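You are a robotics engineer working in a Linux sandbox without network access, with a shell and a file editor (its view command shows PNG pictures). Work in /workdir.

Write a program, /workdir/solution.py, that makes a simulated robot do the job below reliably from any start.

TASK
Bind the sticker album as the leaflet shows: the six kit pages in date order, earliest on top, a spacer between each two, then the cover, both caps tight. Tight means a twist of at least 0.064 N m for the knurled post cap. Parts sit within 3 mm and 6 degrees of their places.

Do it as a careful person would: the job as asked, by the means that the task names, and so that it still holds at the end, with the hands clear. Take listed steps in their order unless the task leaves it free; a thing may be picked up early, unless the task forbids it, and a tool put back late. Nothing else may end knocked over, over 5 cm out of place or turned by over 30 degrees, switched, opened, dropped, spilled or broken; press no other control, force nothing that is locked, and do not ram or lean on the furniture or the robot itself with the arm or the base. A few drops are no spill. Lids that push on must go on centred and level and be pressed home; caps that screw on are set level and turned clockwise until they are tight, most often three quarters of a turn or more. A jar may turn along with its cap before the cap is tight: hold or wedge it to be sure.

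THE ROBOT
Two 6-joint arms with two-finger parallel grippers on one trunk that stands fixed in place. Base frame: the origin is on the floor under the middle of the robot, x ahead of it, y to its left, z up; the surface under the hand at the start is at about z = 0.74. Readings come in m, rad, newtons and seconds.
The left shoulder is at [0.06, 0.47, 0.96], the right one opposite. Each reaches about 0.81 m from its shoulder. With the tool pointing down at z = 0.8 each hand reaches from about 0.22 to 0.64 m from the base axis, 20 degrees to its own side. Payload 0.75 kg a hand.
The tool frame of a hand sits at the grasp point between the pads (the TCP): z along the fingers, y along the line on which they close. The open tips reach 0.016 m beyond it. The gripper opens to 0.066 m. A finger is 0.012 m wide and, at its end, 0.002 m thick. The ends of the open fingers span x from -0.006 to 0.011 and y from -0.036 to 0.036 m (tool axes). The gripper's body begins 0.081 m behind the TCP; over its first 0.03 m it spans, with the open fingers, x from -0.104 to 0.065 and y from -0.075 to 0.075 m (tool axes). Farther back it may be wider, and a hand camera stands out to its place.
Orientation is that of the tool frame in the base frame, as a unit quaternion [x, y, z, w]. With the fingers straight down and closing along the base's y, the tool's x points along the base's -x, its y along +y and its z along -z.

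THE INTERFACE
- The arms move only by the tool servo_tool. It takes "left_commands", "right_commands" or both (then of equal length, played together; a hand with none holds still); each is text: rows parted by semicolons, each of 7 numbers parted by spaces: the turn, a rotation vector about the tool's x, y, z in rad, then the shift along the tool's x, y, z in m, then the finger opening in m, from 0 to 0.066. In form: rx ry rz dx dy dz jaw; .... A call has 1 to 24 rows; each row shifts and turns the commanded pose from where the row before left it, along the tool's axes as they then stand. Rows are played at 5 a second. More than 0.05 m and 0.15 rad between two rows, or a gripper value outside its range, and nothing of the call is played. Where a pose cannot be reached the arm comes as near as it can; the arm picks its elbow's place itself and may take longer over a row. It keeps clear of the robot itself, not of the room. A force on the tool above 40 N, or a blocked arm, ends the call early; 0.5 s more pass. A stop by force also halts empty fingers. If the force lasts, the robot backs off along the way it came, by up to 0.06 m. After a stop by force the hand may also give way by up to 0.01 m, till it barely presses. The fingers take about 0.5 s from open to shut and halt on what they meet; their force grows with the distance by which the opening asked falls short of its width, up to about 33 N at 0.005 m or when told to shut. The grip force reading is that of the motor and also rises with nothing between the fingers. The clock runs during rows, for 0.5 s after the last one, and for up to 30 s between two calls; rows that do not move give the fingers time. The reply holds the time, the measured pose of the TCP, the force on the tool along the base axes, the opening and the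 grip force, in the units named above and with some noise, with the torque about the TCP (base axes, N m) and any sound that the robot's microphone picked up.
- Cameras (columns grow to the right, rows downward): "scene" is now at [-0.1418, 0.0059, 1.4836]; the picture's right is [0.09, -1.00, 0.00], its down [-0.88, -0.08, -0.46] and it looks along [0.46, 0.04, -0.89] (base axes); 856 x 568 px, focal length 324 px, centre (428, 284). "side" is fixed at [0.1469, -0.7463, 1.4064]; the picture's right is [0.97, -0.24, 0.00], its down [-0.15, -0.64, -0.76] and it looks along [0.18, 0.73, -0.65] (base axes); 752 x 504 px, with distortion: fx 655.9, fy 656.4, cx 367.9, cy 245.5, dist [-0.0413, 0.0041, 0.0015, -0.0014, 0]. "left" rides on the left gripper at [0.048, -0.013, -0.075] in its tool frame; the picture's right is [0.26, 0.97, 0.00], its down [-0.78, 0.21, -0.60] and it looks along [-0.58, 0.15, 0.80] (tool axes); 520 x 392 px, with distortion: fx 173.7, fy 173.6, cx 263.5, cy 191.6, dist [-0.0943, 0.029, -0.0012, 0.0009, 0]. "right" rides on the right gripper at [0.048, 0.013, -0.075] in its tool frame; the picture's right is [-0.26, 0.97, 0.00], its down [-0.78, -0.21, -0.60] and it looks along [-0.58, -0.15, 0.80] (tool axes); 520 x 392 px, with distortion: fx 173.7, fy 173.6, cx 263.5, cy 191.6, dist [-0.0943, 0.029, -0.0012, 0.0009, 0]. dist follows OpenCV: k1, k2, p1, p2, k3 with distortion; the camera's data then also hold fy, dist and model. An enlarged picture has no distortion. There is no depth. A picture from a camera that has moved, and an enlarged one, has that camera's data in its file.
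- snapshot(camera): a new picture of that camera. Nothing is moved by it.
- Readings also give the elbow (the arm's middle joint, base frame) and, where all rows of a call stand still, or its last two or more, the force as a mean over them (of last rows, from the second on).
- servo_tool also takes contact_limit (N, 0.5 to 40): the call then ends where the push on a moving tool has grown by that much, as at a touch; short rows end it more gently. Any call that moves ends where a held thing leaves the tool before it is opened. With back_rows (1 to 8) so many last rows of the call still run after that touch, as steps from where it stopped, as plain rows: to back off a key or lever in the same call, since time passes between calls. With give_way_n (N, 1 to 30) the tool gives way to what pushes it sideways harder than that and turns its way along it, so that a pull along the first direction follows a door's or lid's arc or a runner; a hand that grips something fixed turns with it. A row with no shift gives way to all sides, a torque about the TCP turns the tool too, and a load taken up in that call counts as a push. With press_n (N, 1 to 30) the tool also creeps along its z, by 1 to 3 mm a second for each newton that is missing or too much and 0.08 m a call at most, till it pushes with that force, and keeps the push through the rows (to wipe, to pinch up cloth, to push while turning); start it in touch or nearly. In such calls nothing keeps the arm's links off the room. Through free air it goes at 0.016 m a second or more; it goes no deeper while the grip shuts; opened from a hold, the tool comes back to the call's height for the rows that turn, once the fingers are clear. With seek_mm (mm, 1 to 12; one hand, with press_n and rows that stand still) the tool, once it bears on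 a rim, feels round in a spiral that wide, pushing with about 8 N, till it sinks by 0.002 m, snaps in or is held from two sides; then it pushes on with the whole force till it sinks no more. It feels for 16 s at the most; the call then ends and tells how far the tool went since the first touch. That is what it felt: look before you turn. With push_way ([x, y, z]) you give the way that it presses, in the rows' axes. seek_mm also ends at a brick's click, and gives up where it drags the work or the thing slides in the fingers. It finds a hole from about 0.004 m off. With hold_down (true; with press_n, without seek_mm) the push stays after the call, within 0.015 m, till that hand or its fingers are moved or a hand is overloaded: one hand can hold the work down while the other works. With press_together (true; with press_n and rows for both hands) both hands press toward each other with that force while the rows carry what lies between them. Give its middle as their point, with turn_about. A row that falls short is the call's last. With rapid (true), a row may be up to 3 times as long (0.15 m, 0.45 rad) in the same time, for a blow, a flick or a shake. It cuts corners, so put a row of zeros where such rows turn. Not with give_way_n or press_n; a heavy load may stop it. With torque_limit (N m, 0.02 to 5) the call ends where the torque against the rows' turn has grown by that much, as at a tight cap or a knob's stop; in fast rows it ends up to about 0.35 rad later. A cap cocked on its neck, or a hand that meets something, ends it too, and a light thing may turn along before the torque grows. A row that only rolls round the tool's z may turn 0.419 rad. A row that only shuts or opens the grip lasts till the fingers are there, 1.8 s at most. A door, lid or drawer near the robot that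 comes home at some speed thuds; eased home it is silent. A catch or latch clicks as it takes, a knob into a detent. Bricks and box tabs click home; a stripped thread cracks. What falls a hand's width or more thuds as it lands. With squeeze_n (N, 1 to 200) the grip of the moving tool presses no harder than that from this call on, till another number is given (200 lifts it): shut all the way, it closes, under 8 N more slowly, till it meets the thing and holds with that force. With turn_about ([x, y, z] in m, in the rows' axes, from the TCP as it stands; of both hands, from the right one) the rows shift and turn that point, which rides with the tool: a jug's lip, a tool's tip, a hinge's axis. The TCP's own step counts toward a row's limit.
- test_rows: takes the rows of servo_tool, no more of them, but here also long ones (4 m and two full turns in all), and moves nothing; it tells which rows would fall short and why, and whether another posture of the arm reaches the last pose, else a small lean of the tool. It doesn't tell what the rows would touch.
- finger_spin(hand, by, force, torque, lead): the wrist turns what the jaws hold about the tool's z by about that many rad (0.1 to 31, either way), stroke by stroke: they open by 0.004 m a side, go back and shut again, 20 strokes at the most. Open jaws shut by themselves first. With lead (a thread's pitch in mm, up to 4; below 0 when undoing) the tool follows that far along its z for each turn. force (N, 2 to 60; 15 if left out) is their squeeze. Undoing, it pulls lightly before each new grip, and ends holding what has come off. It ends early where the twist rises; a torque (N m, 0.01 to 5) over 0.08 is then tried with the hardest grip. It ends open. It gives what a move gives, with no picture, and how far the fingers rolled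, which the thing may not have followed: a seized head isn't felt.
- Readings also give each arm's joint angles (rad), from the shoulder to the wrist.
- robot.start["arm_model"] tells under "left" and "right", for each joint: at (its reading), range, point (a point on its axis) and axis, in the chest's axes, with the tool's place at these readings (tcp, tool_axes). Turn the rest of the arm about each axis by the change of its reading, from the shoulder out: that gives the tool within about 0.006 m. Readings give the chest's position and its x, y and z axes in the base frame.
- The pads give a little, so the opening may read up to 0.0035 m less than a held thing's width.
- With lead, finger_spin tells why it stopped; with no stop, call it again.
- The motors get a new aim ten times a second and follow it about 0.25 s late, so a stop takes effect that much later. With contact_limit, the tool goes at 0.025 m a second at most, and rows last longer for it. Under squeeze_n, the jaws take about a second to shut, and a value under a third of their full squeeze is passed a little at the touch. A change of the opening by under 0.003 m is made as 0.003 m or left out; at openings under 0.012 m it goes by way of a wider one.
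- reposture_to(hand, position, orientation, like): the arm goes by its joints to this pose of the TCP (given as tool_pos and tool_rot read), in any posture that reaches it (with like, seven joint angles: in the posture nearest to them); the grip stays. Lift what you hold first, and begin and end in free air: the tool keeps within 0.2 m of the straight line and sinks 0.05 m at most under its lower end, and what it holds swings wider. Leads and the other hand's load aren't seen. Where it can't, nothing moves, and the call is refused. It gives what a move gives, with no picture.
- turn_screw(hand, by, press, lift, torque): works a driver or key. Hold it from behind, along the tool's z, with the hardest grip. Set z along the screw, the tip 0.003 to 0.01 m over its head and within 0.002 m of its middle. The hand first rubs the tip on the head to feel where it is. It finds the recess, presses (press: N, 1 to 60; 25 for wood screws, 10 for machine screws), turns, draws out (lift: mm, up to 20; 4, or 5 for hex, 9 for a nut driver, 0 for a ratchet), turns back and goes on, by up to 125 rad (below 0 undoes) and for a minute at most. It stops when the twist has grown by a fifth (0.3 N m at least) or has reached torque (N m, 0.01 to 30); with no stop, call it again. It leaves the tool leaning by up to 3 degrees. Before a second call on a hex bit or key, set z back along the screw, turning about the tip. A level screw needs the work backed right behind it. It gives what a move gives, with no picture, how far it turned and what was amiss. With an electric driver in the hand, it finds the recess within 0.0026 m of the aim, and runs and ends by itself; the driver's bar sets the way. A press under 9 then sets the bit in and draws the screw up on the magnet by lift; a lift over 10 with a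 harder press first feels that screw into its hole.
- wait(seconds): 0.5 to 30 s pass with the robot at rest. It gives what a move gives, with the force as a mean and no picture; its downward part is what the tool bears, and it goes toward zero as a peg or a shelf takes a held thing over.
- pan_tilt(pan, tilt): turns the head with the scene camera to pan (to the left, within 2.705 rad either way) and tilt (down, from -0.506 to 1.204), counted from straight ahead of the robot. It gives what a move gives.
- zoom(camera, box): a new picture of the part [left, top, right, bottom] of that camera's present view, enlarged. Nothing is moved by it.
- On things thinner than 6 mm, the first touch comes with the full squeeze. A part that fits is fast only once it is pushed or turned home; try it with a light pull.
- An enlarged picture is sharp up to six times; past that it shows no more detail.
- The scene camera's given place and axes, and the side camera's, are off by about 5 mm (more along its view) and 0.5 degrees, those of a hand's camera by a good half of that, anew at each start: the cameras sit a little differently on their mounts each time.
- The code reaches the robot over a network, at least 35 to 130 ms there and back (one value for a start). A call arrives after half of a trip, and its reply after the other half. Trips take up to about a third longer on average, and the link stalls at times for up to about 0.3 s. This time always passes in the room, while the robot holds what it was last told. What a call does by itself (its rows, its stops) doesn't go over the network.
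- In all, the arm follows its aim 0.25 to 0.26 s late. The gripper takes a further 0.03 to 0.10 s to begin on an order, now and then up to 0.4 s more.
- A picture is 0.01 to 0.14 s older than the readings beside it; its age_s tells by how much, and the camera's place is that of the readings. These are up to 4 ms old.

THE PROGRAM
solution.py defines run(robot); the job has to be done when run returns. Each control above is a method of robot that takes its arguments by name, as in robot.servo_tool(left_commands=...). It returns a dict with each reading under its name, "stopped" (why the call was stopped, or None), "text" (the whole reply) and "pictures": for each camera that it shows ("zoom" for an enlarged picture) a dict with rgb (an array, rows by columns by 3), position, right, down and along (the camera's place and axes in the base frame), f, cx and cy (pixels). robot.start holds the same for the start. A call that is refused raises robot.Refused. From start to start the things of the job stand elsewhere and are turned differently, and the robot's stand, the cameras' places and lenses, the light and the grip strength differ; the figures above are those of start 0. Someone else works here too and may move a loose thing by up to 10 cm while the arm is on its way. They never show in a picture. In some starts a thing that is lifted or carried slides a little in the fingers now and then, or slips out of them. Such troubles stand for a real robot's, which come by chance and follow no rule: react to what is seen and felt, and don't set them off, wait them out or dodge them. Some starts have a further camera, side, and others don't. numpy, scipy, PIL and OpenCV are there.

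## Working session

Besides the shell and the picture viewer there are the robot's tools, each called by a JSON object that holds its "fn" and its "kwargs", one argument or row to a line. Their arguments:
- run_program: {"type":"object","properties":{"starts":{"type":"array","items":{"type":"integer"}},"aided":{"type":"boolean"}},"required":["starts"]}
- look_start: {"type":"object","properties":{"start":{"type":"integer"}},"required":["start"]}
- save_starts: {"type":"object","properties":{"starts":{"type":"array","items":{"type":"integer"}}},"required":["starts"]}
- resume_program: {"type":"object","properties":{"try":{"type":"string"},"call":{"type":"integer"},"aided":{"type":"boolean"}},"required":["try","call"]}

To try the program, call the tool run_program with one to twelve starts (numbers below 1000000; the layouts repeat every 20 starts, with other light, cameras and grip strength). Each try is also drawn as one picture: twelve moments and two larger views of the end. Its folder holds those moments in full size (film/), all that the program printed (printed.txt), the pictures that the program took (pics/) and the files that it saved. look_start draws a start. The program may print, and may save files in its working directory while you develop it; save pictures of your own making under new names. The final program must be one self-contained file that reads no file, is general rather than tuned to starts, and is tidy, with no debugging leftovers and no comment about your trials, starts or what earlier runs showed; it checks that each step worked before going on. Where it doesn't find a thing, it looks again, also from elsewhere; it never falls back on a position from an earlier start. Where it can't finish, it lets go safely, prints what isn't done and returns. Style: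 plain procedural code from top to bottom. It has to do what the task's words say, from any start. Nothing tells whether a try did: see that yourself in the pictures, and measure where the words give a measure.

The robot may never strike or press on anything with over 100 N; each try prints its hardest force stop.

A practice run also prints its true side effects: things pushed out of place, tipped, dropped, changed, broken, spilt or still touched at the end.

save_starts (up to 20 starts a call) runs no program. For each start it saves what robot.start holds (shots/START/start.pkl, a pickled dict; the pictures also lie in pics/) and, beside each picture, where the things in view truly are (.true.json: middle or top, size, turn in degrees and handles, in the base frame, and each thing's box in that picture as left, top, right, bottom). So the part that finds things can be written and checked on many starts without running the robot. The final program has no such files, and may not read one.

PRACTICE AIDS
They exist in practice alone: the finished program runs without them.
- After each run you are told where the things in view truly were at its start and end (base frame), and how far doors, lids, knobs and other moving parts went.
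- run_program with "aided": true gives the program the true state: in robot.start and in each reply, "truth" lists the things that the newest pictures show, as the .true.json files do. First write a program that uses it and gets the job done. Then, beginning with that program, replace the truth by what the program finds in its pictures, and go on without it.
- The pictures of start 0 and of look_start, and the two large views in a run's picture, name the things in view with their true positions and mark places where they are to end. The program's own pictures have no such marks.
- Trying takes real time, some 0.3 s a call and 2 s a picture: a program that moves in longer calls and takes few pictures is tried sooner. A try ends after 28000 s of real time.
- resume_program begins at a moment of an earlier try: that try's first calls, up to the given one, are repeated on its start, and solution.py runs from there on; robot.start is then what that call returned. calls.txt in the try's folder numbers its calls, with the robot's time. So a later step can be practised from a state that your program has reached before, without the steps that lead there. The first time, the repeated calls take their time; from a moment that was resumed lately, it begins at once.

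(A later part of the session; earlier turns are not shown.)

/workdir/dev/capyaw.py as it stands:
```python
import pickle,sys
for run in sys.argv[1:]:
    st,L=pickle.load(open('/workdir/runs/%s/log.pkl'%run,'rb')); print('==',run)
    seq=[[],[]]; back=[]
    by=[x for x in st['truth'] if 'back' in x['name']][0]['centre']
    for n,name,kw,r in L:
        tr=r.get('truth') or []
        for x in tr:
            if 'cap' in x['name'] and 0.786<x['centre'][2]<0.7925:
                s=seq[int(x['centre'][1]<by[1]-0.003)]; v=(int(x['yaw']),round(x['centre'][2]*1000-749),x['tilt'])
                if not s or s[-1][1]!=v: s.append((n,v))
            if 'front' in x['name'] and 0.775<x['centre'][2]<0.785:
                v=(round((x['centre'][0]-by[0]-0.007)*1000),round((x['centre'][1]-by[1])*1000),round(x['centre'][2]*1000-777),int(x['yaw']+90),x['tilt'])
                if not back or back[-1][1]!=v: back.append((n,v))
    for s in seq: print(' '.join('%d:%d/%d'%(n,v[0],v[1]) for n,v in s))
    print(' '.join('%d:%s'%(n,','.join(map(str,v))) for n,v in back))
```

```bash
cd /workdir; python3 dev/sum.py 034_start38 034_start34 | cut -c1-420; python3 dev/capyaw.py 034_start38 | fold -w 220 | head -30
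```

```text
== 034_start38

 16 [13/ 28] green left cost 4.8 x -115 pitch 21 -> 0 0 d 577 : o o l T 1.00 [ 0. -0.2 -0.1 0.1 0. -0. ]
 49 [58/ 96] spacer 3 left cost 29.4 x 0 pitch 9 (([-0.1 , 0.12, 0.01]), 30) : o o
 84 [94/ 174] spacer 0 left cost 19.8 x -3 pitch 48 -> 30 0 d 587 : o o l l l T T 0.90 [ 0. -0.5 -0.3 0. 0. -0. ]
 133 [151/ 288] purple right cost 14.0 x -70 pitch 12 (([-0.04, -0.13, 0. ]), 0) : o o
 164 [188/ 356] purple left cost 2.6 x -85 pitch 27 -> -0 0 d 573 : o l l l T 1.00 [ 0. -0.2 0.5 -0. -0. -0.3]
 199 [234/ 439] spacer 3 left cost 27.6 x 0 pitch 6 (([-0.1 , 0.12, 0.01]), 30) : o o
 234 [270/ 519] spacer 0 left cost 19.4 x -3 pitch 48 -> 30 0 d 587 : o o l T T 0.90 [ 0. -0.5 0.3 0.1 0.2 -0.2]
 276 [320/ 622] orange left cost 2.4 x -85 pitch 27 -> 0 0 d 574 : o l l T 1.00 [ 0. -0.2 -0.2 -0.2 -0. -0.3]
 306 [354/ 685] spacer 3 left cost 27.2 x 0 pitch 9 (([-0.1 , 0.12, 0.01]), 30) : o
 337 [386/ 761] spacer 0 left cost 18.9 x -3 pitch 48 -> 30 0 d 587 : o o l l T 0.88 [ 0. 0.5 0.1 -0.2 0.1 -0.2]
 378 [437/ 863] brown left cost 4.3 x -115 pitch 18 -> 0 0 d 575 : o !!  390 left arm stopped: stopped in row 5 (left hand): the held thing left the tool; the commanded pose is now the measured one 1.00 [ 0. -0.2 -4.2 -0.2 -0. -0.3]
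 397 [455/ 925] brown left cost 8.5 x -115 pitch 18 -> 1 0 d 575 : o l l T 1.00 [ 0. -0.1 0.2 0. -0.1 0.1]
 427 [508/ 997] spacer 0 right cost 27.1 x 0 pitch 9 (([-0.1 , -0.21, 0.01]), -20) : o
 457 [540/ 1073] spacer 0 left cost 19.0 x -3 pitch 48 -> -20 0 d 587 : o l l T 0.88 [-0. -0.2 0.4 0.3 0.1 -0.3]
 495 [590/ 1168] blue right cost 14.0 x -70 pitch 9 (([-0.04, -0.13, 0. ]), 0) : o
 521 [621/ 1228] blue left cost 2.7 x -85 pitch 30 -> -0 0 d 567 : o l l T 1.00 [ 0. -0.4 0.5 -0.2 0. -0.3]
 552 [665/ 1300] spacer 0 right cost 26.5 x 0 pitch 9 (([-0.1 , -0.21, 0.01]), -20) : o
 582 [696/ 1374] spacer 0 left cost 18.6 x -3 pitch 48 -> -20 0 d 587 : o l l T 0.90 [ 0. -0.6 0. 0. -0.4 -0.1]
 619 [745/ 1475] red left cost 2.5 x -100 pitch 24 -> 0 0 d 571 : o l l l l T 1.00 [ 0. -0.1 0.2 -0.1 -0.1 -0.1]
 657 [787/ 1551] cover right cost 16.2 x -80 pitch 27 (([-0.05, -0.13, 0. ]), 0) : o o
 693 [824/ 1635] cover left cost 2.9 x -80 pitch 30 -> -0 0 d 570 : o l T 1.00 [ 0. -0.2 -0.5 -0.1 0.5 -0.6]
 726 [864/ 1706] cap 0 left cost 4.2 x 3 pitch 39 -> 0 -30 d 565 : o o l l l l T cap 0.86 [ 0.39 -0.44 35.47
 780 [912/ 1778] cap 1 left cost 6.4 x 4 pitch 45 -> 15 -45 d 572 : o l l l l T cap 0.84 [ 0.19 -0.49 36.03
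 827 [955/ 1852] STROKES left pitch 44 from -5 to -65 worst 1.3 : 3.83:0. 3.67:0.01 3.50:0.01 3.33:-0.01 3.17:0. 3.00:-0.06 2.83:-0.02 2.67:-0.02 2.50:-0.02 2.33:-0.06 2.17:-0.02 2.00:-0.02 1.83:-0.03 1.67:-0.02 1.50:-0.04 1.33:-0.03 1.17:-0.02 1.00:0.02 0.83:-0.01 0.67:0. 0.50:0.01 0.33:0.01 0.17:0.02 0.04:0.03 -0.04:0.23 -0.12:0.17 -0.21:0.19 cap 0.89 [-0.58 0.44 32.04 -0.72
 965 [1162/ 3367] STROKES left pitch 48 from -15 to -60 worst 2.4 : 3.88:0. 3.75:-0.01 3.62:0. 3.50:0.01 3.37:-0.02 3.25:-0. 3.12:-0.01 3.00:0. 2.87:-0.06 2.75:-0.02 2.62:-0.02 2.50:-0.02 2.37:0. 2.25:-0.02 2.12:-0.02 2.00:-0.01 1.87:-0.02 1.75:0.01 1.62:0. 1.50:-0.03 1.37:0.03 1.25:0.04 1.12:-0.05 1.00:0.02 0.87:0. 0.75:0.02 0.62:-0.01 0.50:-0.01 0.37:0.04 0.25:-0.02 0.12:0.01 0.04:-0.04 !! 1123 Trying again: the fi
== 034_start34

 16 [13/ 27] green left cost 3.9 x -115 pitch 18 -> -0 -0 d 575 : o o l l l l l T 1.00 [ 0. 0.8 -0.1 0. -0. 0.4]
 60 [69/ 110] spacer 4 right cost 27.8 x 0 pitch 9 (([-0.1 , -0.3 , 0.01]), -60) : o o
 95 [108/ 193] spacer 0 right cost 10.7 x -3 pitch 45 -> -59 -0 d 578 : o o l l l T 0.85 [ 0. 0.3 -0.7 0.1 -0. 0.4]
 139 [161/ 297] purple right cost 1.7 x -85 pitch 24 -> -0 -0 d 570 : o LOOK0.30@150 l l T 1.00 [ 0. -0.1 0.1 0. 0. 0.3]
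 170 [196/ 358] spacer 1 right cost 20.1 x 0 pitch 9 (([-0.1 , -0.3 , 0.01]), -60) : o o
 205 [233/ 446] spacer 0 right cost 10.5 x -3 pitch 45 -> -60 -0 d 578 : o l l l l l GRIP0.64@250 T 0.90 [ 0. -0. 0.4 0. -0.8 0.2]
 254 [292/ 570] orange left cost 3.9 x -100 pitch 30 -> -0 -0 d 574 : o o l l l l T T 1.00 [0. 0.4 0.3 0. 0. 0.2]
 299 [339/ 662] spacer 1 left cost 23.1 x 0 pitch 9 (([-0.1 , 0.12, 0.01]), 50) : o o
 334 [376/ 751] spacer 0 right cost 14.2 x 0 pitch 45 -> 50 -0 d 581 : o o LOOK0.29@350 l l l l T 0.88 [ 0. 0.8 0.4 -0.3 -0.1 -0.4]
 387 [441/ 888] brown left cost 10.0 x -115 pitch 24 -> -0 -0 d 578 : o o l l T 1.00 [ 0. 0.2 -0.1 -0. -0. -0.2]
 421 [481/ 958] spacer 2 left cost 22.4 x 0 pitch 6 (([-0.1 , 0.12, 0.01]), 50) : o o
 456 [517/ 1040] spacer 0 right cost 13.3 x -3 pitch 42 -> 50 -0 d 583 : o l l l l l T 0.85 [ 0. 0.3 -0.1 -0. -0. -0.2]
 503 [575/ 1150] blue right cost 2.3 x -100 pitch 18 -> -0 -0 d 573 : o !!  515 right arm stopped: stopped in row 1 (right hand): the held thing left the tool; the commanded pose is now the measured one 1.00 [ 0. 0.2 -4.1 -0. 0. -0.2]
 523 [594/ 1203] blue right cost 6.3 x -100 pitch 18 -> -1 -0 d 573 : o o l T 1.00 [ 0. 0.3 0.2 0.1 -0. -0.1]
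 554 [644/ 1276] spacer 0 left cost 22.2 x 0 pitch 9 (([-0.1 , 0.12, 0.01]), 50) : o o
 589 [679/ 1353] spacer 0 right cost 13.4 x -3 pitch 42 -> 49 -0 d 583 : o l T T 0.85 [ 0. 0.3 0.2 -0.2 0. -0.4]
 627 [728/ 1447] red left cost 4.7 x -115 pitch 27 -> -0 -0 d 573 : o l l l l l T T 1.00 [ 0. 0.1 -0.1 0.1 -0.1 -0.1]
 672 [776/ 1550] cover right cost 2.0 x -80 pitch 24 -> -0 -0 d 572 : o o l l l l l T 1.00 [ 0. -0.1 -0.2 0. 0.5 0.1]
 724 [824/ 1647] cap 0 left cost 3.7 x 3 pitch 36 -> -15 -45 d 568 : LYING0.19
 735 [838/ 1680] cap 1 left cost 3.8 x 3 pitch 36 -> 0 -45 d 568 : o o l l l T cap 0.89 [-0.46 0.09 35.23 0.2
 781 [887/ 1755] cap 0 right cost 3.8 x 3 pitch 30 -> 0 45 d 566 : o o l T cap 1.00 [ 0.36 0.38 35.1
 821 [928/ 1832] STROKES left pitch 44 from -10 to -75 worst 1.3 : 3.82:0. 3.64:0. 3.46:0.03 3.28:0.02 3.10:-0.03 2.92:-0.01 2.74:0.04 2.56:0.01 2.37:-0.03 2.19:-0.01 2.01:0.01 1.83:0.04 1.65:-0.03 1.47:-0.05 1.29:-0.02 1.11:0. 0.93:-0.01 0.75:-0.01 0.57:-0.04 0.39:0. 0.21:0.02 0.04:-0.02 -0.04:0.13 -0.12:0.18 -0.21:0.06 cap 0.86 [-1.2 0.1 31.76 -0.61
 950 [1126/ 2984] STROKES right pitch 40 from 80 to 5 worst 0.6 : 3.79:0. 3.58:-0.01 3.38:0. 3.17:0. 2.96:0.03 2.75:-0.04 2.54:-0.04 2.33:0. 2.12:-0.04 1.92:0.03 1.71:-0.01 1.50:-0.02 1.29:-0.03 1.08:-0.01 0.87:-0.02 0.67:-0.05 0.46:-0.02 0.25:0.01 0.04:0.03 -0.04:0.08 -0.12:0.11 -0.21:0.04 cap 0.89 [-0.2 -0.77 31.99 -0.21 !! 1066 Done: the album is bound. !! END sim 1327 real 4191
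== 034_start38
773:54/42 777:53/42 820:54/42 843:-3/42 844:-2/42 848:-59/42 849:-59/42 852:-121/42 853:-121/42 857:-180/42 858:-179/42 861:124/41 862:124/41 866:63/41 867:63/41 870:2/41 871:2/41 875:-57/41 878:-57/41 879:-119/41 883:-1
18/41 884:-179/41 887:-180/41 888:121/41 893:60/40 895:60/41 896:60/41 897:0/40 902:-60/40 905:-59/40 906:-121/40 911:179/40 912:180/40 915:120/40 920:59/40 924:0/40 929:-60/39 933:-121/39 938:179/39 940:180/39 942:120/3
9 946:122/39 947:77/39 951:54/39 952:53/39 959:54/39 960:53/39 978:54/39 981:54/40 982:54/39 984:54/40 986:54/42 987:54/39 989:54/40 990:54/42 991:54/39 995:54/41 996:54/39 999:54/41 1000:54/39 1003:54/40 1004:54/41 1005
:54/39 1012:54/40 1014:54/39 1016:54/40 1018:54/39 1020:54/39 1021:54/39 1022:54/41 1023:55/39 1024:54/39 1025:54/40 1026:55/42 1027:-125/41 1027:55/39 1028:-125/41 1028:55/39 1029:54/40 1030:54/40 1031:55/41 1032:-172/4
1 1032:55/39 1033:-172/41 1033:55/39 1034:145/41 1034:54/39 1035:145/41 1035:55/41 1036:145/41 1036:55/39 1037:145/41 1037:55/39 1038:145/41 1038:55/40 1039:99/41 1039:54/40 1040:98/41 1040:55/42 1041:98/41 1041:55/39 10
42:98/41 1042:55/39 1043:55/41 1043:55/40 1044:56/41 1044:55/42 1045:55/41 1045:55/39 1046:55/41 1046:55/39 1047:55/41 1047:55/39 1048:9/40 1048:55/40 1049:8/41 1049:55/42 1050:8/40 1050:55/39 1051:8/41 1051:55/40 1052:-
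35/40 1052:55/40 1053:-35/41 1053:55/40 1054:-35/41 1054:55/39 1055:-35/41 1055:55/39 1056:-35/41 1056:55/40 1057:-81/40 1057:55/39 1058:-82/41 1058:55/41 1059:-81/40 1059:55/39 1060:-81/40 1060:55/39 1061:-125/40 1061:5
5/39 1062:-125/41 1062:55/41 1063:-125/40 1063:55/39 1064:-125/40 1064:55/39 1065:-125/40 1065:55/40 1066:-172/40 1066:55/40 1067:-172/41 1067:55/42 1068:-172/40 1068:55/39 1069:-172/40 1069:55/40 1070:146/40 1070:55/40 
1071:146/40 1071:55/41 1072:145/40 1072:55/39 1073:145/40 1073:55/39 1074:145/40 1074:55/41 1075:99/40 1075:55/40 1076:98/41 1076:55/43 1077:98/40 1077:55/39 1078:98/40 1078:55/39 1079:56/40 1079:55/41 1080:56/40 1080:55
/42 1081:56/40 1081:55/39 1082:56/40 1082:55/39 1083:56/40 1083:55/40 1084:9/40 1084:55/42 1085:9/41 1086:8/40 1086:55/39 1087:8/40 1087:55/40 1088:-34/40 1088:55/40 1089:-34/40 1089:55/42 1090:-34/40 1090:56/39 1091:-34
/40 1091:56/39 1092:-34/40 1092:56/41 1093:-81/40 1093:55/41 1094:-81/40 1094:56/43 1095:-81/39 1095:56/39 1096:-81/40 1096:56/39 1097:-124/40 1097:56/41 1098:-124/40 1098:56/42 1099:-124/39 1099:56/39 1100:-124/39 1100:
56/39 1101:-124/40 1101:56/40 1102:-171/40 1102:55/42 1103:-171/40 1104:-171/39 1104:56/39 1105:-171/39 1105:56/39 1106:146/40 1106:55/42 1107:147/40 1108:147/39 1108:56/39 1109:147/39 1109:56/39 1110:147/39 1110:56/41 1
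111:99/40 1111:56/42 1112:99/40 1113:100/39 1113:56/39 1114:100/39 1114:56/39 1115:100/39 1115:56/39 1116:100/40 1116:56/39 1117:100/39 1117:56/39 1118:100/39 1118:56/39 1119:101/39 1119:56/39 1120:101/40 1120:56/39 1121
:101/40 1121:56/40 1122:101/39 1122:56/39 1123:101/39 1123:56/39 1124:101/39 1124:56/39 1125:101/39 1125:56/39 1126:101/39 1126:56/39 1127:101/39 1127:56/39 1128:101/39 1128:56/39 1129:101/39 1129:56/39 1130:101/39 1130:
56/39 1131:101/39 1131:56/39 1132:101/39 1132:56/39 1133:101/39 1133:56/39 1134:101/39 1134:56/39 1135:101/39 1135:56/39 1136:101/39 1136:56/39 1137:101/39 1137:56/39 1138:101/39 1138:56/39 1139:101/39 1139:56/39 1140:10
1/39 1140:56/39 1141:101/39 1141:56/39 1142:101/39 1142:56/39 1143:101/39 1143:56/39 1144:101/39 1144:56/39 1145:101/39 1145:56/39 1146:101/39 1146:56/39 1147:101/39 1147:56/39 1148:101/39 1148:56/39 1149:101/39 1149:56/
39 1150:101/39 1150:56/39 1151:101/39 1151:56/39 1152:101/39 1152:56/39 1153:101/39 1153:56/39
820:27/42 843:27/43 844:27/42 848:27/43 849:27/42 852:27/43 853:27/42 857:27/43 858:27/42 861:27/42 862:27/42 866:27/42 867:27/42 870:27/43 871:27/42 896:27/42 897:27/42 946:27/43 947:27/42 980:-19/42 981:-18/42 982:-18/
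42 984:-19/42 985:-66/42 986:-67/43 987:-67/42 989:-121/42 990:-121/43 991:-121/42 994:-169/42 995:-169/42 996:-169/42 998:146/41 999:146/42 1000:146/42 1003:99/41 1004:99/42 1005:99/41 1006:99/42 1007:55/41 1009:55/41 1
011:56/41 1012:9/41 1014:9/41 1016:-35/41 1018:-35/41 1020:-35/41 1021:-82/41 1022:-82/41 1023:-82/41 1024:-82/41 1025:-126/41 1026:-125/42 1029:-126/41 1030:-172/41 1031:-172/41
680:-178,-97,3,0,1 723:-1,0,0,0,0 774:0,0,0,-1,0 824:0,0,0,0,0 841:1,-1,0,0,0 842:1,0,0,1,0 843:-1,1,0,1,1 844:0,0,0,1,0 845:0,0,0,0,0 848:0,1,1,0,2 849:0,0,0,0,0 851:0,1,0,0,0 852:-1,2,0,0,1 853:-1,1,0,0,0 854:0,1,0,0,0
 856:-1,1,0,0,0 857:-1,1,0,0,1 858:-1,1,0,0,0 861:-1,1,0,0,1 862:-1,1,0,0,0 866:-1,2,0,0,1 867:-1,1,0,0,0 870:-2,2,0,0,1 871:-1,2,0,0,0 872:-1,1,0,0,0 875:-2,2,0,0,0 876:-1,1,0,0,0 878:-1,2,0,0,0 879:-2,2,0,0,0 880:-1,2,
0,0,0 881:-1,1,0,0,0 884:-2,2,0,0,0 885:-1,1,0,0,0 888:-2,1,0,0,0 889:-1,1,0,0,0 890:-1,0,0,0,0 893:-2,1,0,0,0 894:-2,0,0,0,0 896:-2,0,0,0,1 897:-2,1,0,1,0 898:-2,0,0,1,0 899:-2,1,0,0,0 901:-2,0,0,0,0 902:-2,1,0,0,0 903:
-1,0,0,0,0 906:-2,0,0,0,0 910:-1,0,0,0,0 911:-2,1,0,0,0 912:-1,0,0,0,0 915:-2,0,0,0,0 919:-2,1,0,0,0 920:-2,2,0,1,0 921:-2,1,0,0,0 922:-1,1,0,0,0 924:-2,1,0,0,0 925:-1,1,0,0,0 929:-2,1,0,0,0 930:-1,1,0,0,0 932:-1,2,0,1,0
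 933:-2,2,0,1,0 934:-2,2,0,0,0 935:-1,1,0,0,0 938:-2,2,0,0,0 939:-1,1,0,0,0 942:-2,2,0,0,0 943:-1,1,0,0,0 946:-2,2,0,0,1 947:-2,2,0,0,0 948:-2,1,0,0,0 949:-2,1,-1,0,0 950:-2,1,0,-1,0 951:-4,2,-1,0,0 952:-3,2,-1,-1,0 953:
-2,1,-1,0,0 955:-2,2,0,0,0 956:-3,3,0,-1,0 957:-2,2,-1,-1,0 958:-3,1,-1,0,0 959:-2,1,0,0,0 960:-3,2,0,0,0 961:-2,1,0,0,0 962:-2,0,-1,0,0 965:-2,0,0,0,0 976:-3,0,0,0,0 978:-3,1,0,1,0 980:-6,4,0,1,0 981:-5,2,1,1,2 982:-6,3
,0,2,0 984:-6,1,0,2,1 985:-7,3,1,2,1 986:-6,1,4,2,4 987:-8,8,0,-1,0 988:-8,6,0,-1,0 989:-8,7,2,-1,2 990:-7,5,5,-1,4 991:-8,6,0,1,0 994:-9,7,0,1,0 995:-8,5,3,1,3 996:-9,9,0,-1,0 998:-10,10,0,-1,0 999:-9,8,3,-1,3 1000:-10,
9,0,0,0 1003:-11,10,1,0,1 1004:-10,8,3,0,3 1005:-12,11,0,0,0 1006:-12,9,0,0,0 1007:-12,10,0,0,0 1008:-12,10,0,-1,0 1009:-13,11,0,0,0 1011:-13,11,0,-1,0 1012:-14,12,1,-1,2 1013:-13,11,2,-1,2 1014:-14,14,0,0,0 1015:-14,12,
0,-1,0 1016:-15,12,2,0,2 1017:-14,12,2,0,2 1018:-15,12,0,0,0 1020:-15,11,0,0,1 1021:-16,13,0,0,0 1022:-15,12,3,0,3 1023:-16,15,0,0,0 1024:-16,13,0,0,1 1025:-17,14,1,0,2 1026:-16,13,4,0,4 1027:-18,15,0,1,0 1029:-17,13,0,1
```

View /workdir/runs/034_start38/film.png

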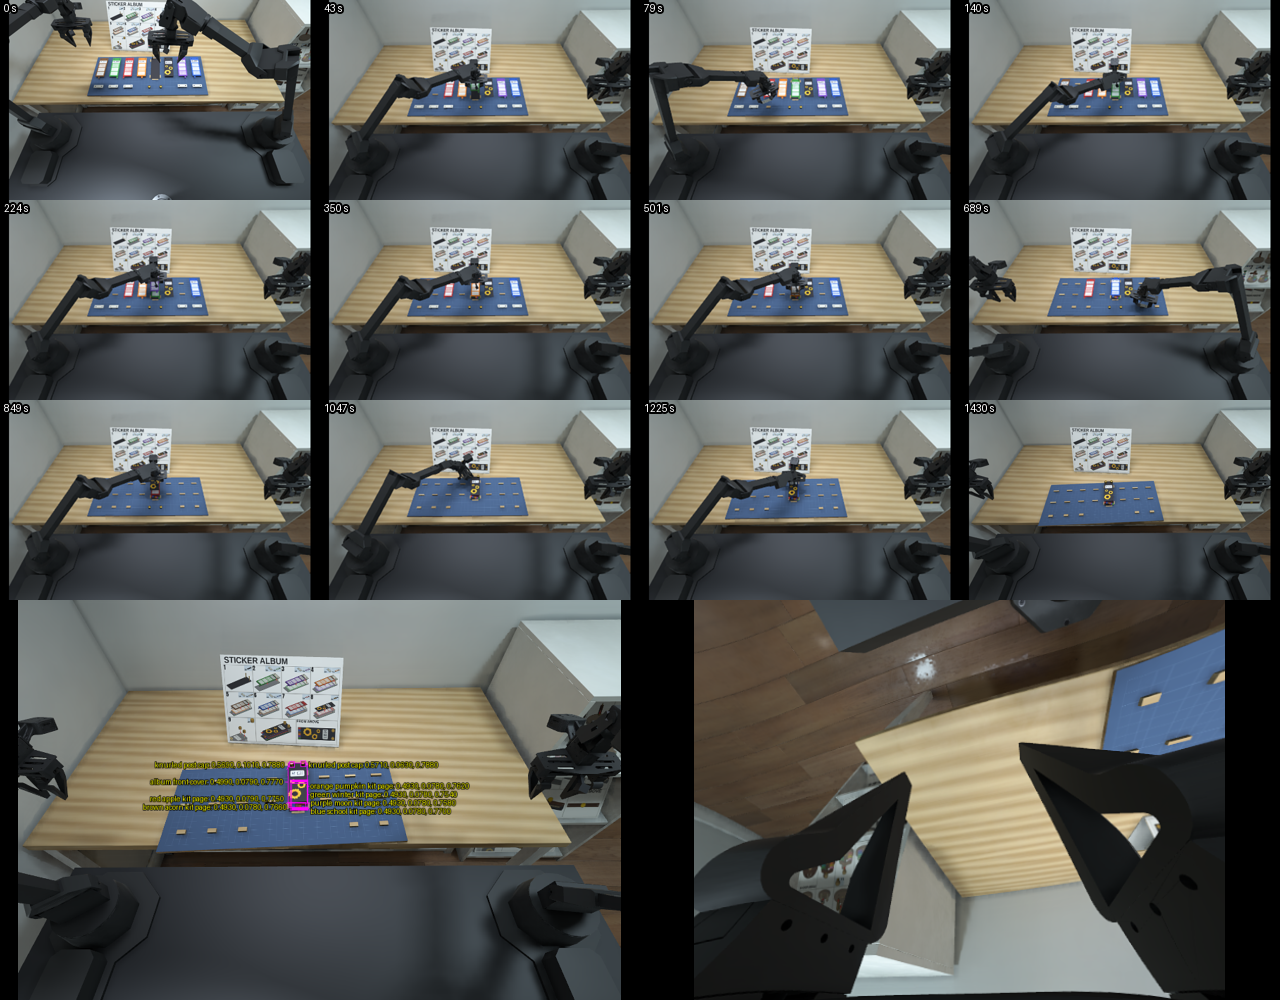

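```bash
cd /workdir; awk '$1>=965 && $1<=1032' runs/034_start38/debug.txt | cut -c1-150 | grep -v "sd \[" ; awk '$1>=965 && $1<=1032' runs/034_start38/debug.txt | grep "look" | cut -c1-130; awk '$1>=1110' runs/034_start38/debug.txt | cut -c1-150 | head -50
```

```text
 965 [1162 s, real 3367] STROKES left pitch 48 from -15 to -60 worst 2.4
 976   open [-0.4  2.4 -0.2  0.3  0.   0.3] [-6.4  4.3  0.8] [ 0.01 -0.09  0.03] 29.6
 978   open [ 0.6  1.3  0.2 -0.  -0.3 -0. ] [-4.2  5.5  1.2] [-0.02 -0.01 -0.07] 29.6
 979   shut [ 0.7  1.4  0.7  0.1 -0.5  0. ] [-3.3  4.2  1.4] [-0.02 -0.04 -0.04] 15.0
 980   turned [-3.5  2.3 -0.8  0.7  0.4 -1. ] [-5.9  3.2  8.3] [ 0.07 -0.1   0.06] 15.0
 981 stroke 3.88 turns left [0.] [0. 0. 0.]
 982   open [-0.7  0.7 -0.2  0.3  0.  -0.4] [-4.5  5.7  1.3] [-0.06  0.01 -0.08] 30.0
 984   shut [ 3.3 -1.9  0.8 -0.1 -0.3 -0.1] [-4.3  6.5  2.8] [ 0.03  0.03 -0.05] 15.0
 985   turned [-3.8  1.8 -0.9  0.9  0.9 -0.8] [-9.3  7.1 10.7] [ 0.06 -0.08  0.04] 15.0
 986 stroke 3.75 turns left [ 0.01 -0.01] [ 2. -2.  0.]
 987   open [-0.4  0.1  0.3 -0.1  0.1  0. ] [-4.3  4.4  1.2] [-0.03 -0.04 -0.03] 29.8
 988   shut [ 0.1  0.7 -0.4  0.   0.1  0.3] [-2.5  3.6  1.9] [-0.1   0.02 -0.04] 14.8
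 989   turned [-3.7  1.4 -0.4  0.6  0.9 -0.9] [-11.2   6.5  11.2] [ 0.04 -0.02  0.06] 14.8
 990 stroke 3.62 turns left [ 0.   -0.02  0.  ] [ 2. -2.  0.]
 991   open [ 0.4  0.8  0.1 -0.2  0.2 -0. ] [-4.3  5.5  1.4] [-0.06 -0.02 -0.04] 29.8
 993   shut [ 3.7 -1.4  0.7  0.1  0.1  0.2] [-6.4  6.3  1.4] [-0.1  -0.01 -0.1 ] 14.6
 994   turned [-3.8  2.  -1.   1.   0.7 -0.9] [-7.6  4.   9.1] [ 0.05 -0.11  0.07] 14.6
 995 stroke 3.50 turns left [-0.02  0.    0.01] [ 2. -2.  0.]
 996   open [ 0.5  0.4  0.2 -0.2 -0.1  0. ] [-5.2  4.4  2.9] [-0.08  0.   -0.01] 29.6
 997   shut [ 1.   0.7  0.4  0.1 -0.3  0.5] [-4.9  5.7  2.3] [-0.04 -0.01 -0.09] 14.6
 998   turned [-3.9  1.8 -1.1  0.8  0.8 -1.2] [-8.6  6.4 11.2] [ 0.06 -0.06  0.04] 14.6
 999 stroke 3.37 turns left [ 0.    0.01 -0.02] [ 2. -2.  0.]
1000   open [ 0.1  0.6  0.  -0.  -0.1 -0. ] [-4.7  5.9  1.7] [-0.07  0.   -0.04] 29.6
1002   shut [ 2.3 -1.7  0.5  0.2 -0.3  0.6] [-4.7  5.4  1.8] [-0.05  0.   -0.05] 14.6
1003   turned [-3.8  1.  -0.8  0.8  0.7 -1. ] [-9.9  7.3 11. ] [ 0.05 -0.07  0.05] 14.6
1004 stroke 3.25 turns left [ 0.02 -0.01 -0.  ] [ 2. -2.  0.]
1005   open [ 0.1  0.   0.2  0.2 -0.1  0.2] [-3.1  4.3  0.5] [-0.08 -0.04 -0.1 ] 29.6
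1006   shut [ 0.5 -0.   0.4  0.3 -0.   0.5] [-4.9  5.   1. ] [-0.13  0.   -0.1 ] 14.6
1007   turned [-4.   0.9 -1.1  0.8  1.  -1.1] [-10.2   6.9  10.1] [ 0.07 -0.07  0.04] 14.6
1008 stroke 3.12 turns left [-0.01  0.   -0.01] [ 2. -2.  0.]
1009   open [ 0.1  0.1 -0.1  0.2 -0.2  0.1] [-4.   5.   1.2] [-0.04 -0.02 -0.01] 29.6
1011   shut [ 3.7 -1.4  0.2  0.2 -0.3  0.3] [-3.3  3.9  2.2] [-0.03  0.03 -0.02] 14.6
1012   turned [-3.5  1.2 -0.8  1.   0.7 -0.8] [-9.7  6.9 11.2] [ 0.04 -0.1   0.05] 14.6
1013 stroke 3.00 turns left [ 0.   -0.01  0.  ] [ 2. -2.  0.]
1014   open [-0.9 -0.1  1.   0.2  0.3 -0.1] [-4.2  4.9  1.9] [-0.06  0.01 -0.03] 29.6
1015   shut [-0.1 -0.1  1.2  0.   0.2  0.2] [-3.5  4.7  3.1] [0.01 0.   0.02] 14.6
1016   turned [-3.4  0.8 -1.   0.7  0.9 -0.9] [-10.    7.   11.8] [ 0.   -0.03 -0.01] 14.6
1017 stroke 2.87 turns left [-0.01  0.   -0.06] [ 2. -2.  0.]
1018   open [ 0.2  0.4  0.4 -0.1  0.1 -0.1] [-3.5  5.4  1.1] [-0.05 -0.04 -0.05] 29.6
1020   shut [ 2.6 -1.3  0.3  0.   0.  -0.1] [-5.   5.6  1.5] [-0.1   0.01 -0.11] 14.6
1021   turned [-3.7  2.2 -1.1  0.8  0.7 -1. ] [-8.7  6.4 10.7] [ 0.08 -0.06  0.03] 14.6
1022 stroke 2.75 turns left [ 0.   -0.06 -0.02] [ 2. -2.  0.]
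1023   open [ 0.  -0.5 -1.3 -0.1  0.2 -0. ] [-3.1  3.4  1.7] [-0.06  0.   -0.05] 29.6
1024   shut [ 0.8 -0.2 -0.6 -0.  -0.   0.3] [-3.7  3.7  1.4] [-0.09 -0.01 -0.04] 14.6
1025   turned [-3.3  1.1 -0.6  0.8  0.5 -0.9] [-9.   5.8 10.3] [ 0.03 -0.12  0.03] 14.6
1026 stroke 2.62 turns left [-0.06 -0.02 -0.02] [ 2. -2.  0.]
1027   open [ 0.   0.5 -1.3  0.2 -0.2  0. ] [-3.8  4.9  1.7] [-0.08 -0.02 -0.01] 29.6
1029   shut [ 3.9 -3.1 -0.4  0.2 -0.2  0.1] [-4.6  6.1  2.1] [-0.03  0.01 -0.05] 14.6
1030   turned [-3.5  0.6 -0.6  0.8  0.7 -1.1] [-8.5  5.9 10.6] [ 0.02 -0.08  0.03] 14.6
1031 stroke 2.50 turns left [-0.02 -0.02 -0.02] [ 2. -2.  0.]
1032   open [ 0.1 -0.   0.1 -0.2  0.   0.2] [-3.8  4.8  1.3] [-0.04 -0.02 -0.01] 29.6
 967   look left 0.75 False ((0, 0), [(32, 31), (18, 18)]) moved [-1.3  0.4  0.6 -0.1 -0.3 -0.3] sd [0.19 0.07 0.14 0.07 0.13 0.07
 971   look left 0.77 False ((0, 0), [(38, 36), (24, 23)]) moved [ 0.1  0.1 -0.  -0.1 -0.4 -0.2] sd [0.07 0.06 0.07 0.05 0.1  0.07
 975   look left 0.73 False ((0, 0), [(39, 36), (24, 22)]) moved [ 0.2  0.   0.1 -0.1 -0.1 -0.1] sd [0.08 0.06 0.07 0.04 0.1  0.08
 977   look left 0.57 False ((0, 0), [(88, 83), (15, 12)]) moved [ 0.6  0.3 -0.3  0.2  0.3  0.4] sd [0.05 0.11 0.09 0.05 0.12 0.04
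 983   look left 0.75 False ((0, 0), [(38, 33), (24, 24)]) moved [ 3.  -3.8  0.4 -0.1 -0.6 -0.6] sd [0.09 0.06 0.07 0.04 0.09 0.07
 992   look left 0.77 False ((0, 0), [(35, 34), (24, 23)]) moved [ 2.8 -2.8  0.3 -0.  -0.4 -0.1] sd [0.07 0.07 0.07 0.04 0.11 0.08
1001   look left 0.76 False ((0, 0), [(36, 33), (23, 22)]) moved [ 1.7 -2.1 -0.2  0.2 -0.1  0.4] sd [0.07 0.06 0.06 0.05 0.11 0.09
1010   look left 0.79 False ((0, 0), [(35, 34), (22, 22)]) moved [ 3.2 -2.   0.   0.  -0.1 -0.1] sd [0.08 0.07 0.07 0.05 0.11 0.09
1019   look left 0.80 False ((0, 0), [(36, 34), (24, 24)]) moved [ 2.1 -1.9 -0.2 -0.  -0.1 -0.2] sd [0.07 0.06 0.06 0.04 0.1  0.08
1028   look left 0.67 False ((0, 0), [(36, 36), (24, 20)]) moved [ 3.  -3.6  0.1  0.2 -0.2 -0.2] sd [0.08 0.06 0.06 0.05 0.09 0.08
1110   shut [ 5.2 -5.4  0.5  0.2  0.2  0.2] [-3.7  4.7  1.7] [-0.09 -0.01 -0.13] 14.6
1111   turned [-3.3 -0.9 -0.5 -0.2  0.6 -1. ] [-10.6   7.   10.9] [0.08 0.01 0.03] 14.6
1112 stroke 0.25 turns left [-0.01  0.04 -0.02] [ 2. -2.  0.]
1113   open [ -5.   -1.6  -0.9  -0.7   0.5 -27.1] [ 0.9 -1.  -2.6] [ 0.    0.   -0.01] 29.6
1114   shut [ -4.7  -0.2  -1.5   0.1   0.5 -27.3] [ 0.5 -0.8 -0.5] [-0.16 -0.14  0.06] 15.0
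1115   turned [-2.7  0.3  0.2  0.1  0.  44.8] [ 1.3 -0.5  0.2] [-0.09 -0.18  0.06] 15.0
1116 stroke 0.12 turns left [ 0.04 -0.02  0.01] [ 2. -2.  0.]
1117   open [ -0.8   2.9   4.9   0.3  -0.4 -11.8] [ 1.9 -0.3 -2.3] [ 0.05  0.08 -0.04] 30.0
1118   look left 0.70 False ((0, 0), [(69, 66), (21, 19)]) moved [ 1.5 -2.  -0.3 -0.2  0.6 -0.5] sd [0.07 0.07 0.08 0.05 0.1  0.04]
1119   shut [ -0.2  -0.7   5.7   0.2  -0.3 -12.2] [ 0.8 -0.5 -0.8] [-0.05 -0.02  0.  ] 14.8
1120   turned [ 0.3  2.6  0.2  0.2 -0.1 29.8] [ 2.5 -2.8  0.4] [0.01 0.12 0.01] 14.8
1121 stroke 0.04 turns left [-0.02  0.01 -0.04] [ 2. -2.  0.]
1122   open [  5.4   2.3  12.1   0.4  -1.2 -11. ] [ 2.3 -0.9 -1.8] [0.11 0.07 0.04] 29.8
1123 Trying again: the fingers missed the cap
1128   look left 0.00 False ((-0.006, 0), [(8, 8), (0, 0)]) moved [ 0.1  0.   0.1 -0.1 -0.   0.1] sd [3.64 5.   4.45 1.67 1.65 1.11]
1130   look left 0.00 False None moved None sd None
1132   look left 0.00 False None moved None sd None
1133 Trying again: the left hand's camera does not find the board
1137   look left 0.00 False ((0.006, 0), [(8, 8), (0, 0)]) moved [ 0.2  0.   0.1 -0.  -0.1  0. ] sd [3.63 5.   4.45 1.67 1.66 1.11]
1139   look left 0.00 False None moved None sd None
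1141   look left 0.00 False None moved None sd None
1142 Trying again: the left hand's camera does not find the board
1146   look left 0.00 False ((-0.006, 0.006), [(7, 7), (0, 0)]) moved [ 0.2  0.   0.1 -0.  -0.1  0.1] sd [3.64 5.   4.46 1.67 1.66 1.11]
1148   look left 0.00 False None moved None sd None
1150   look left 0.00 False None moved None sd None
1151 Trying again: the left hand's camera does not find the board
1153 Stopped: a cap could not be turned
1153 Not done: tightening the caps
END sim 1430 real 4672
```

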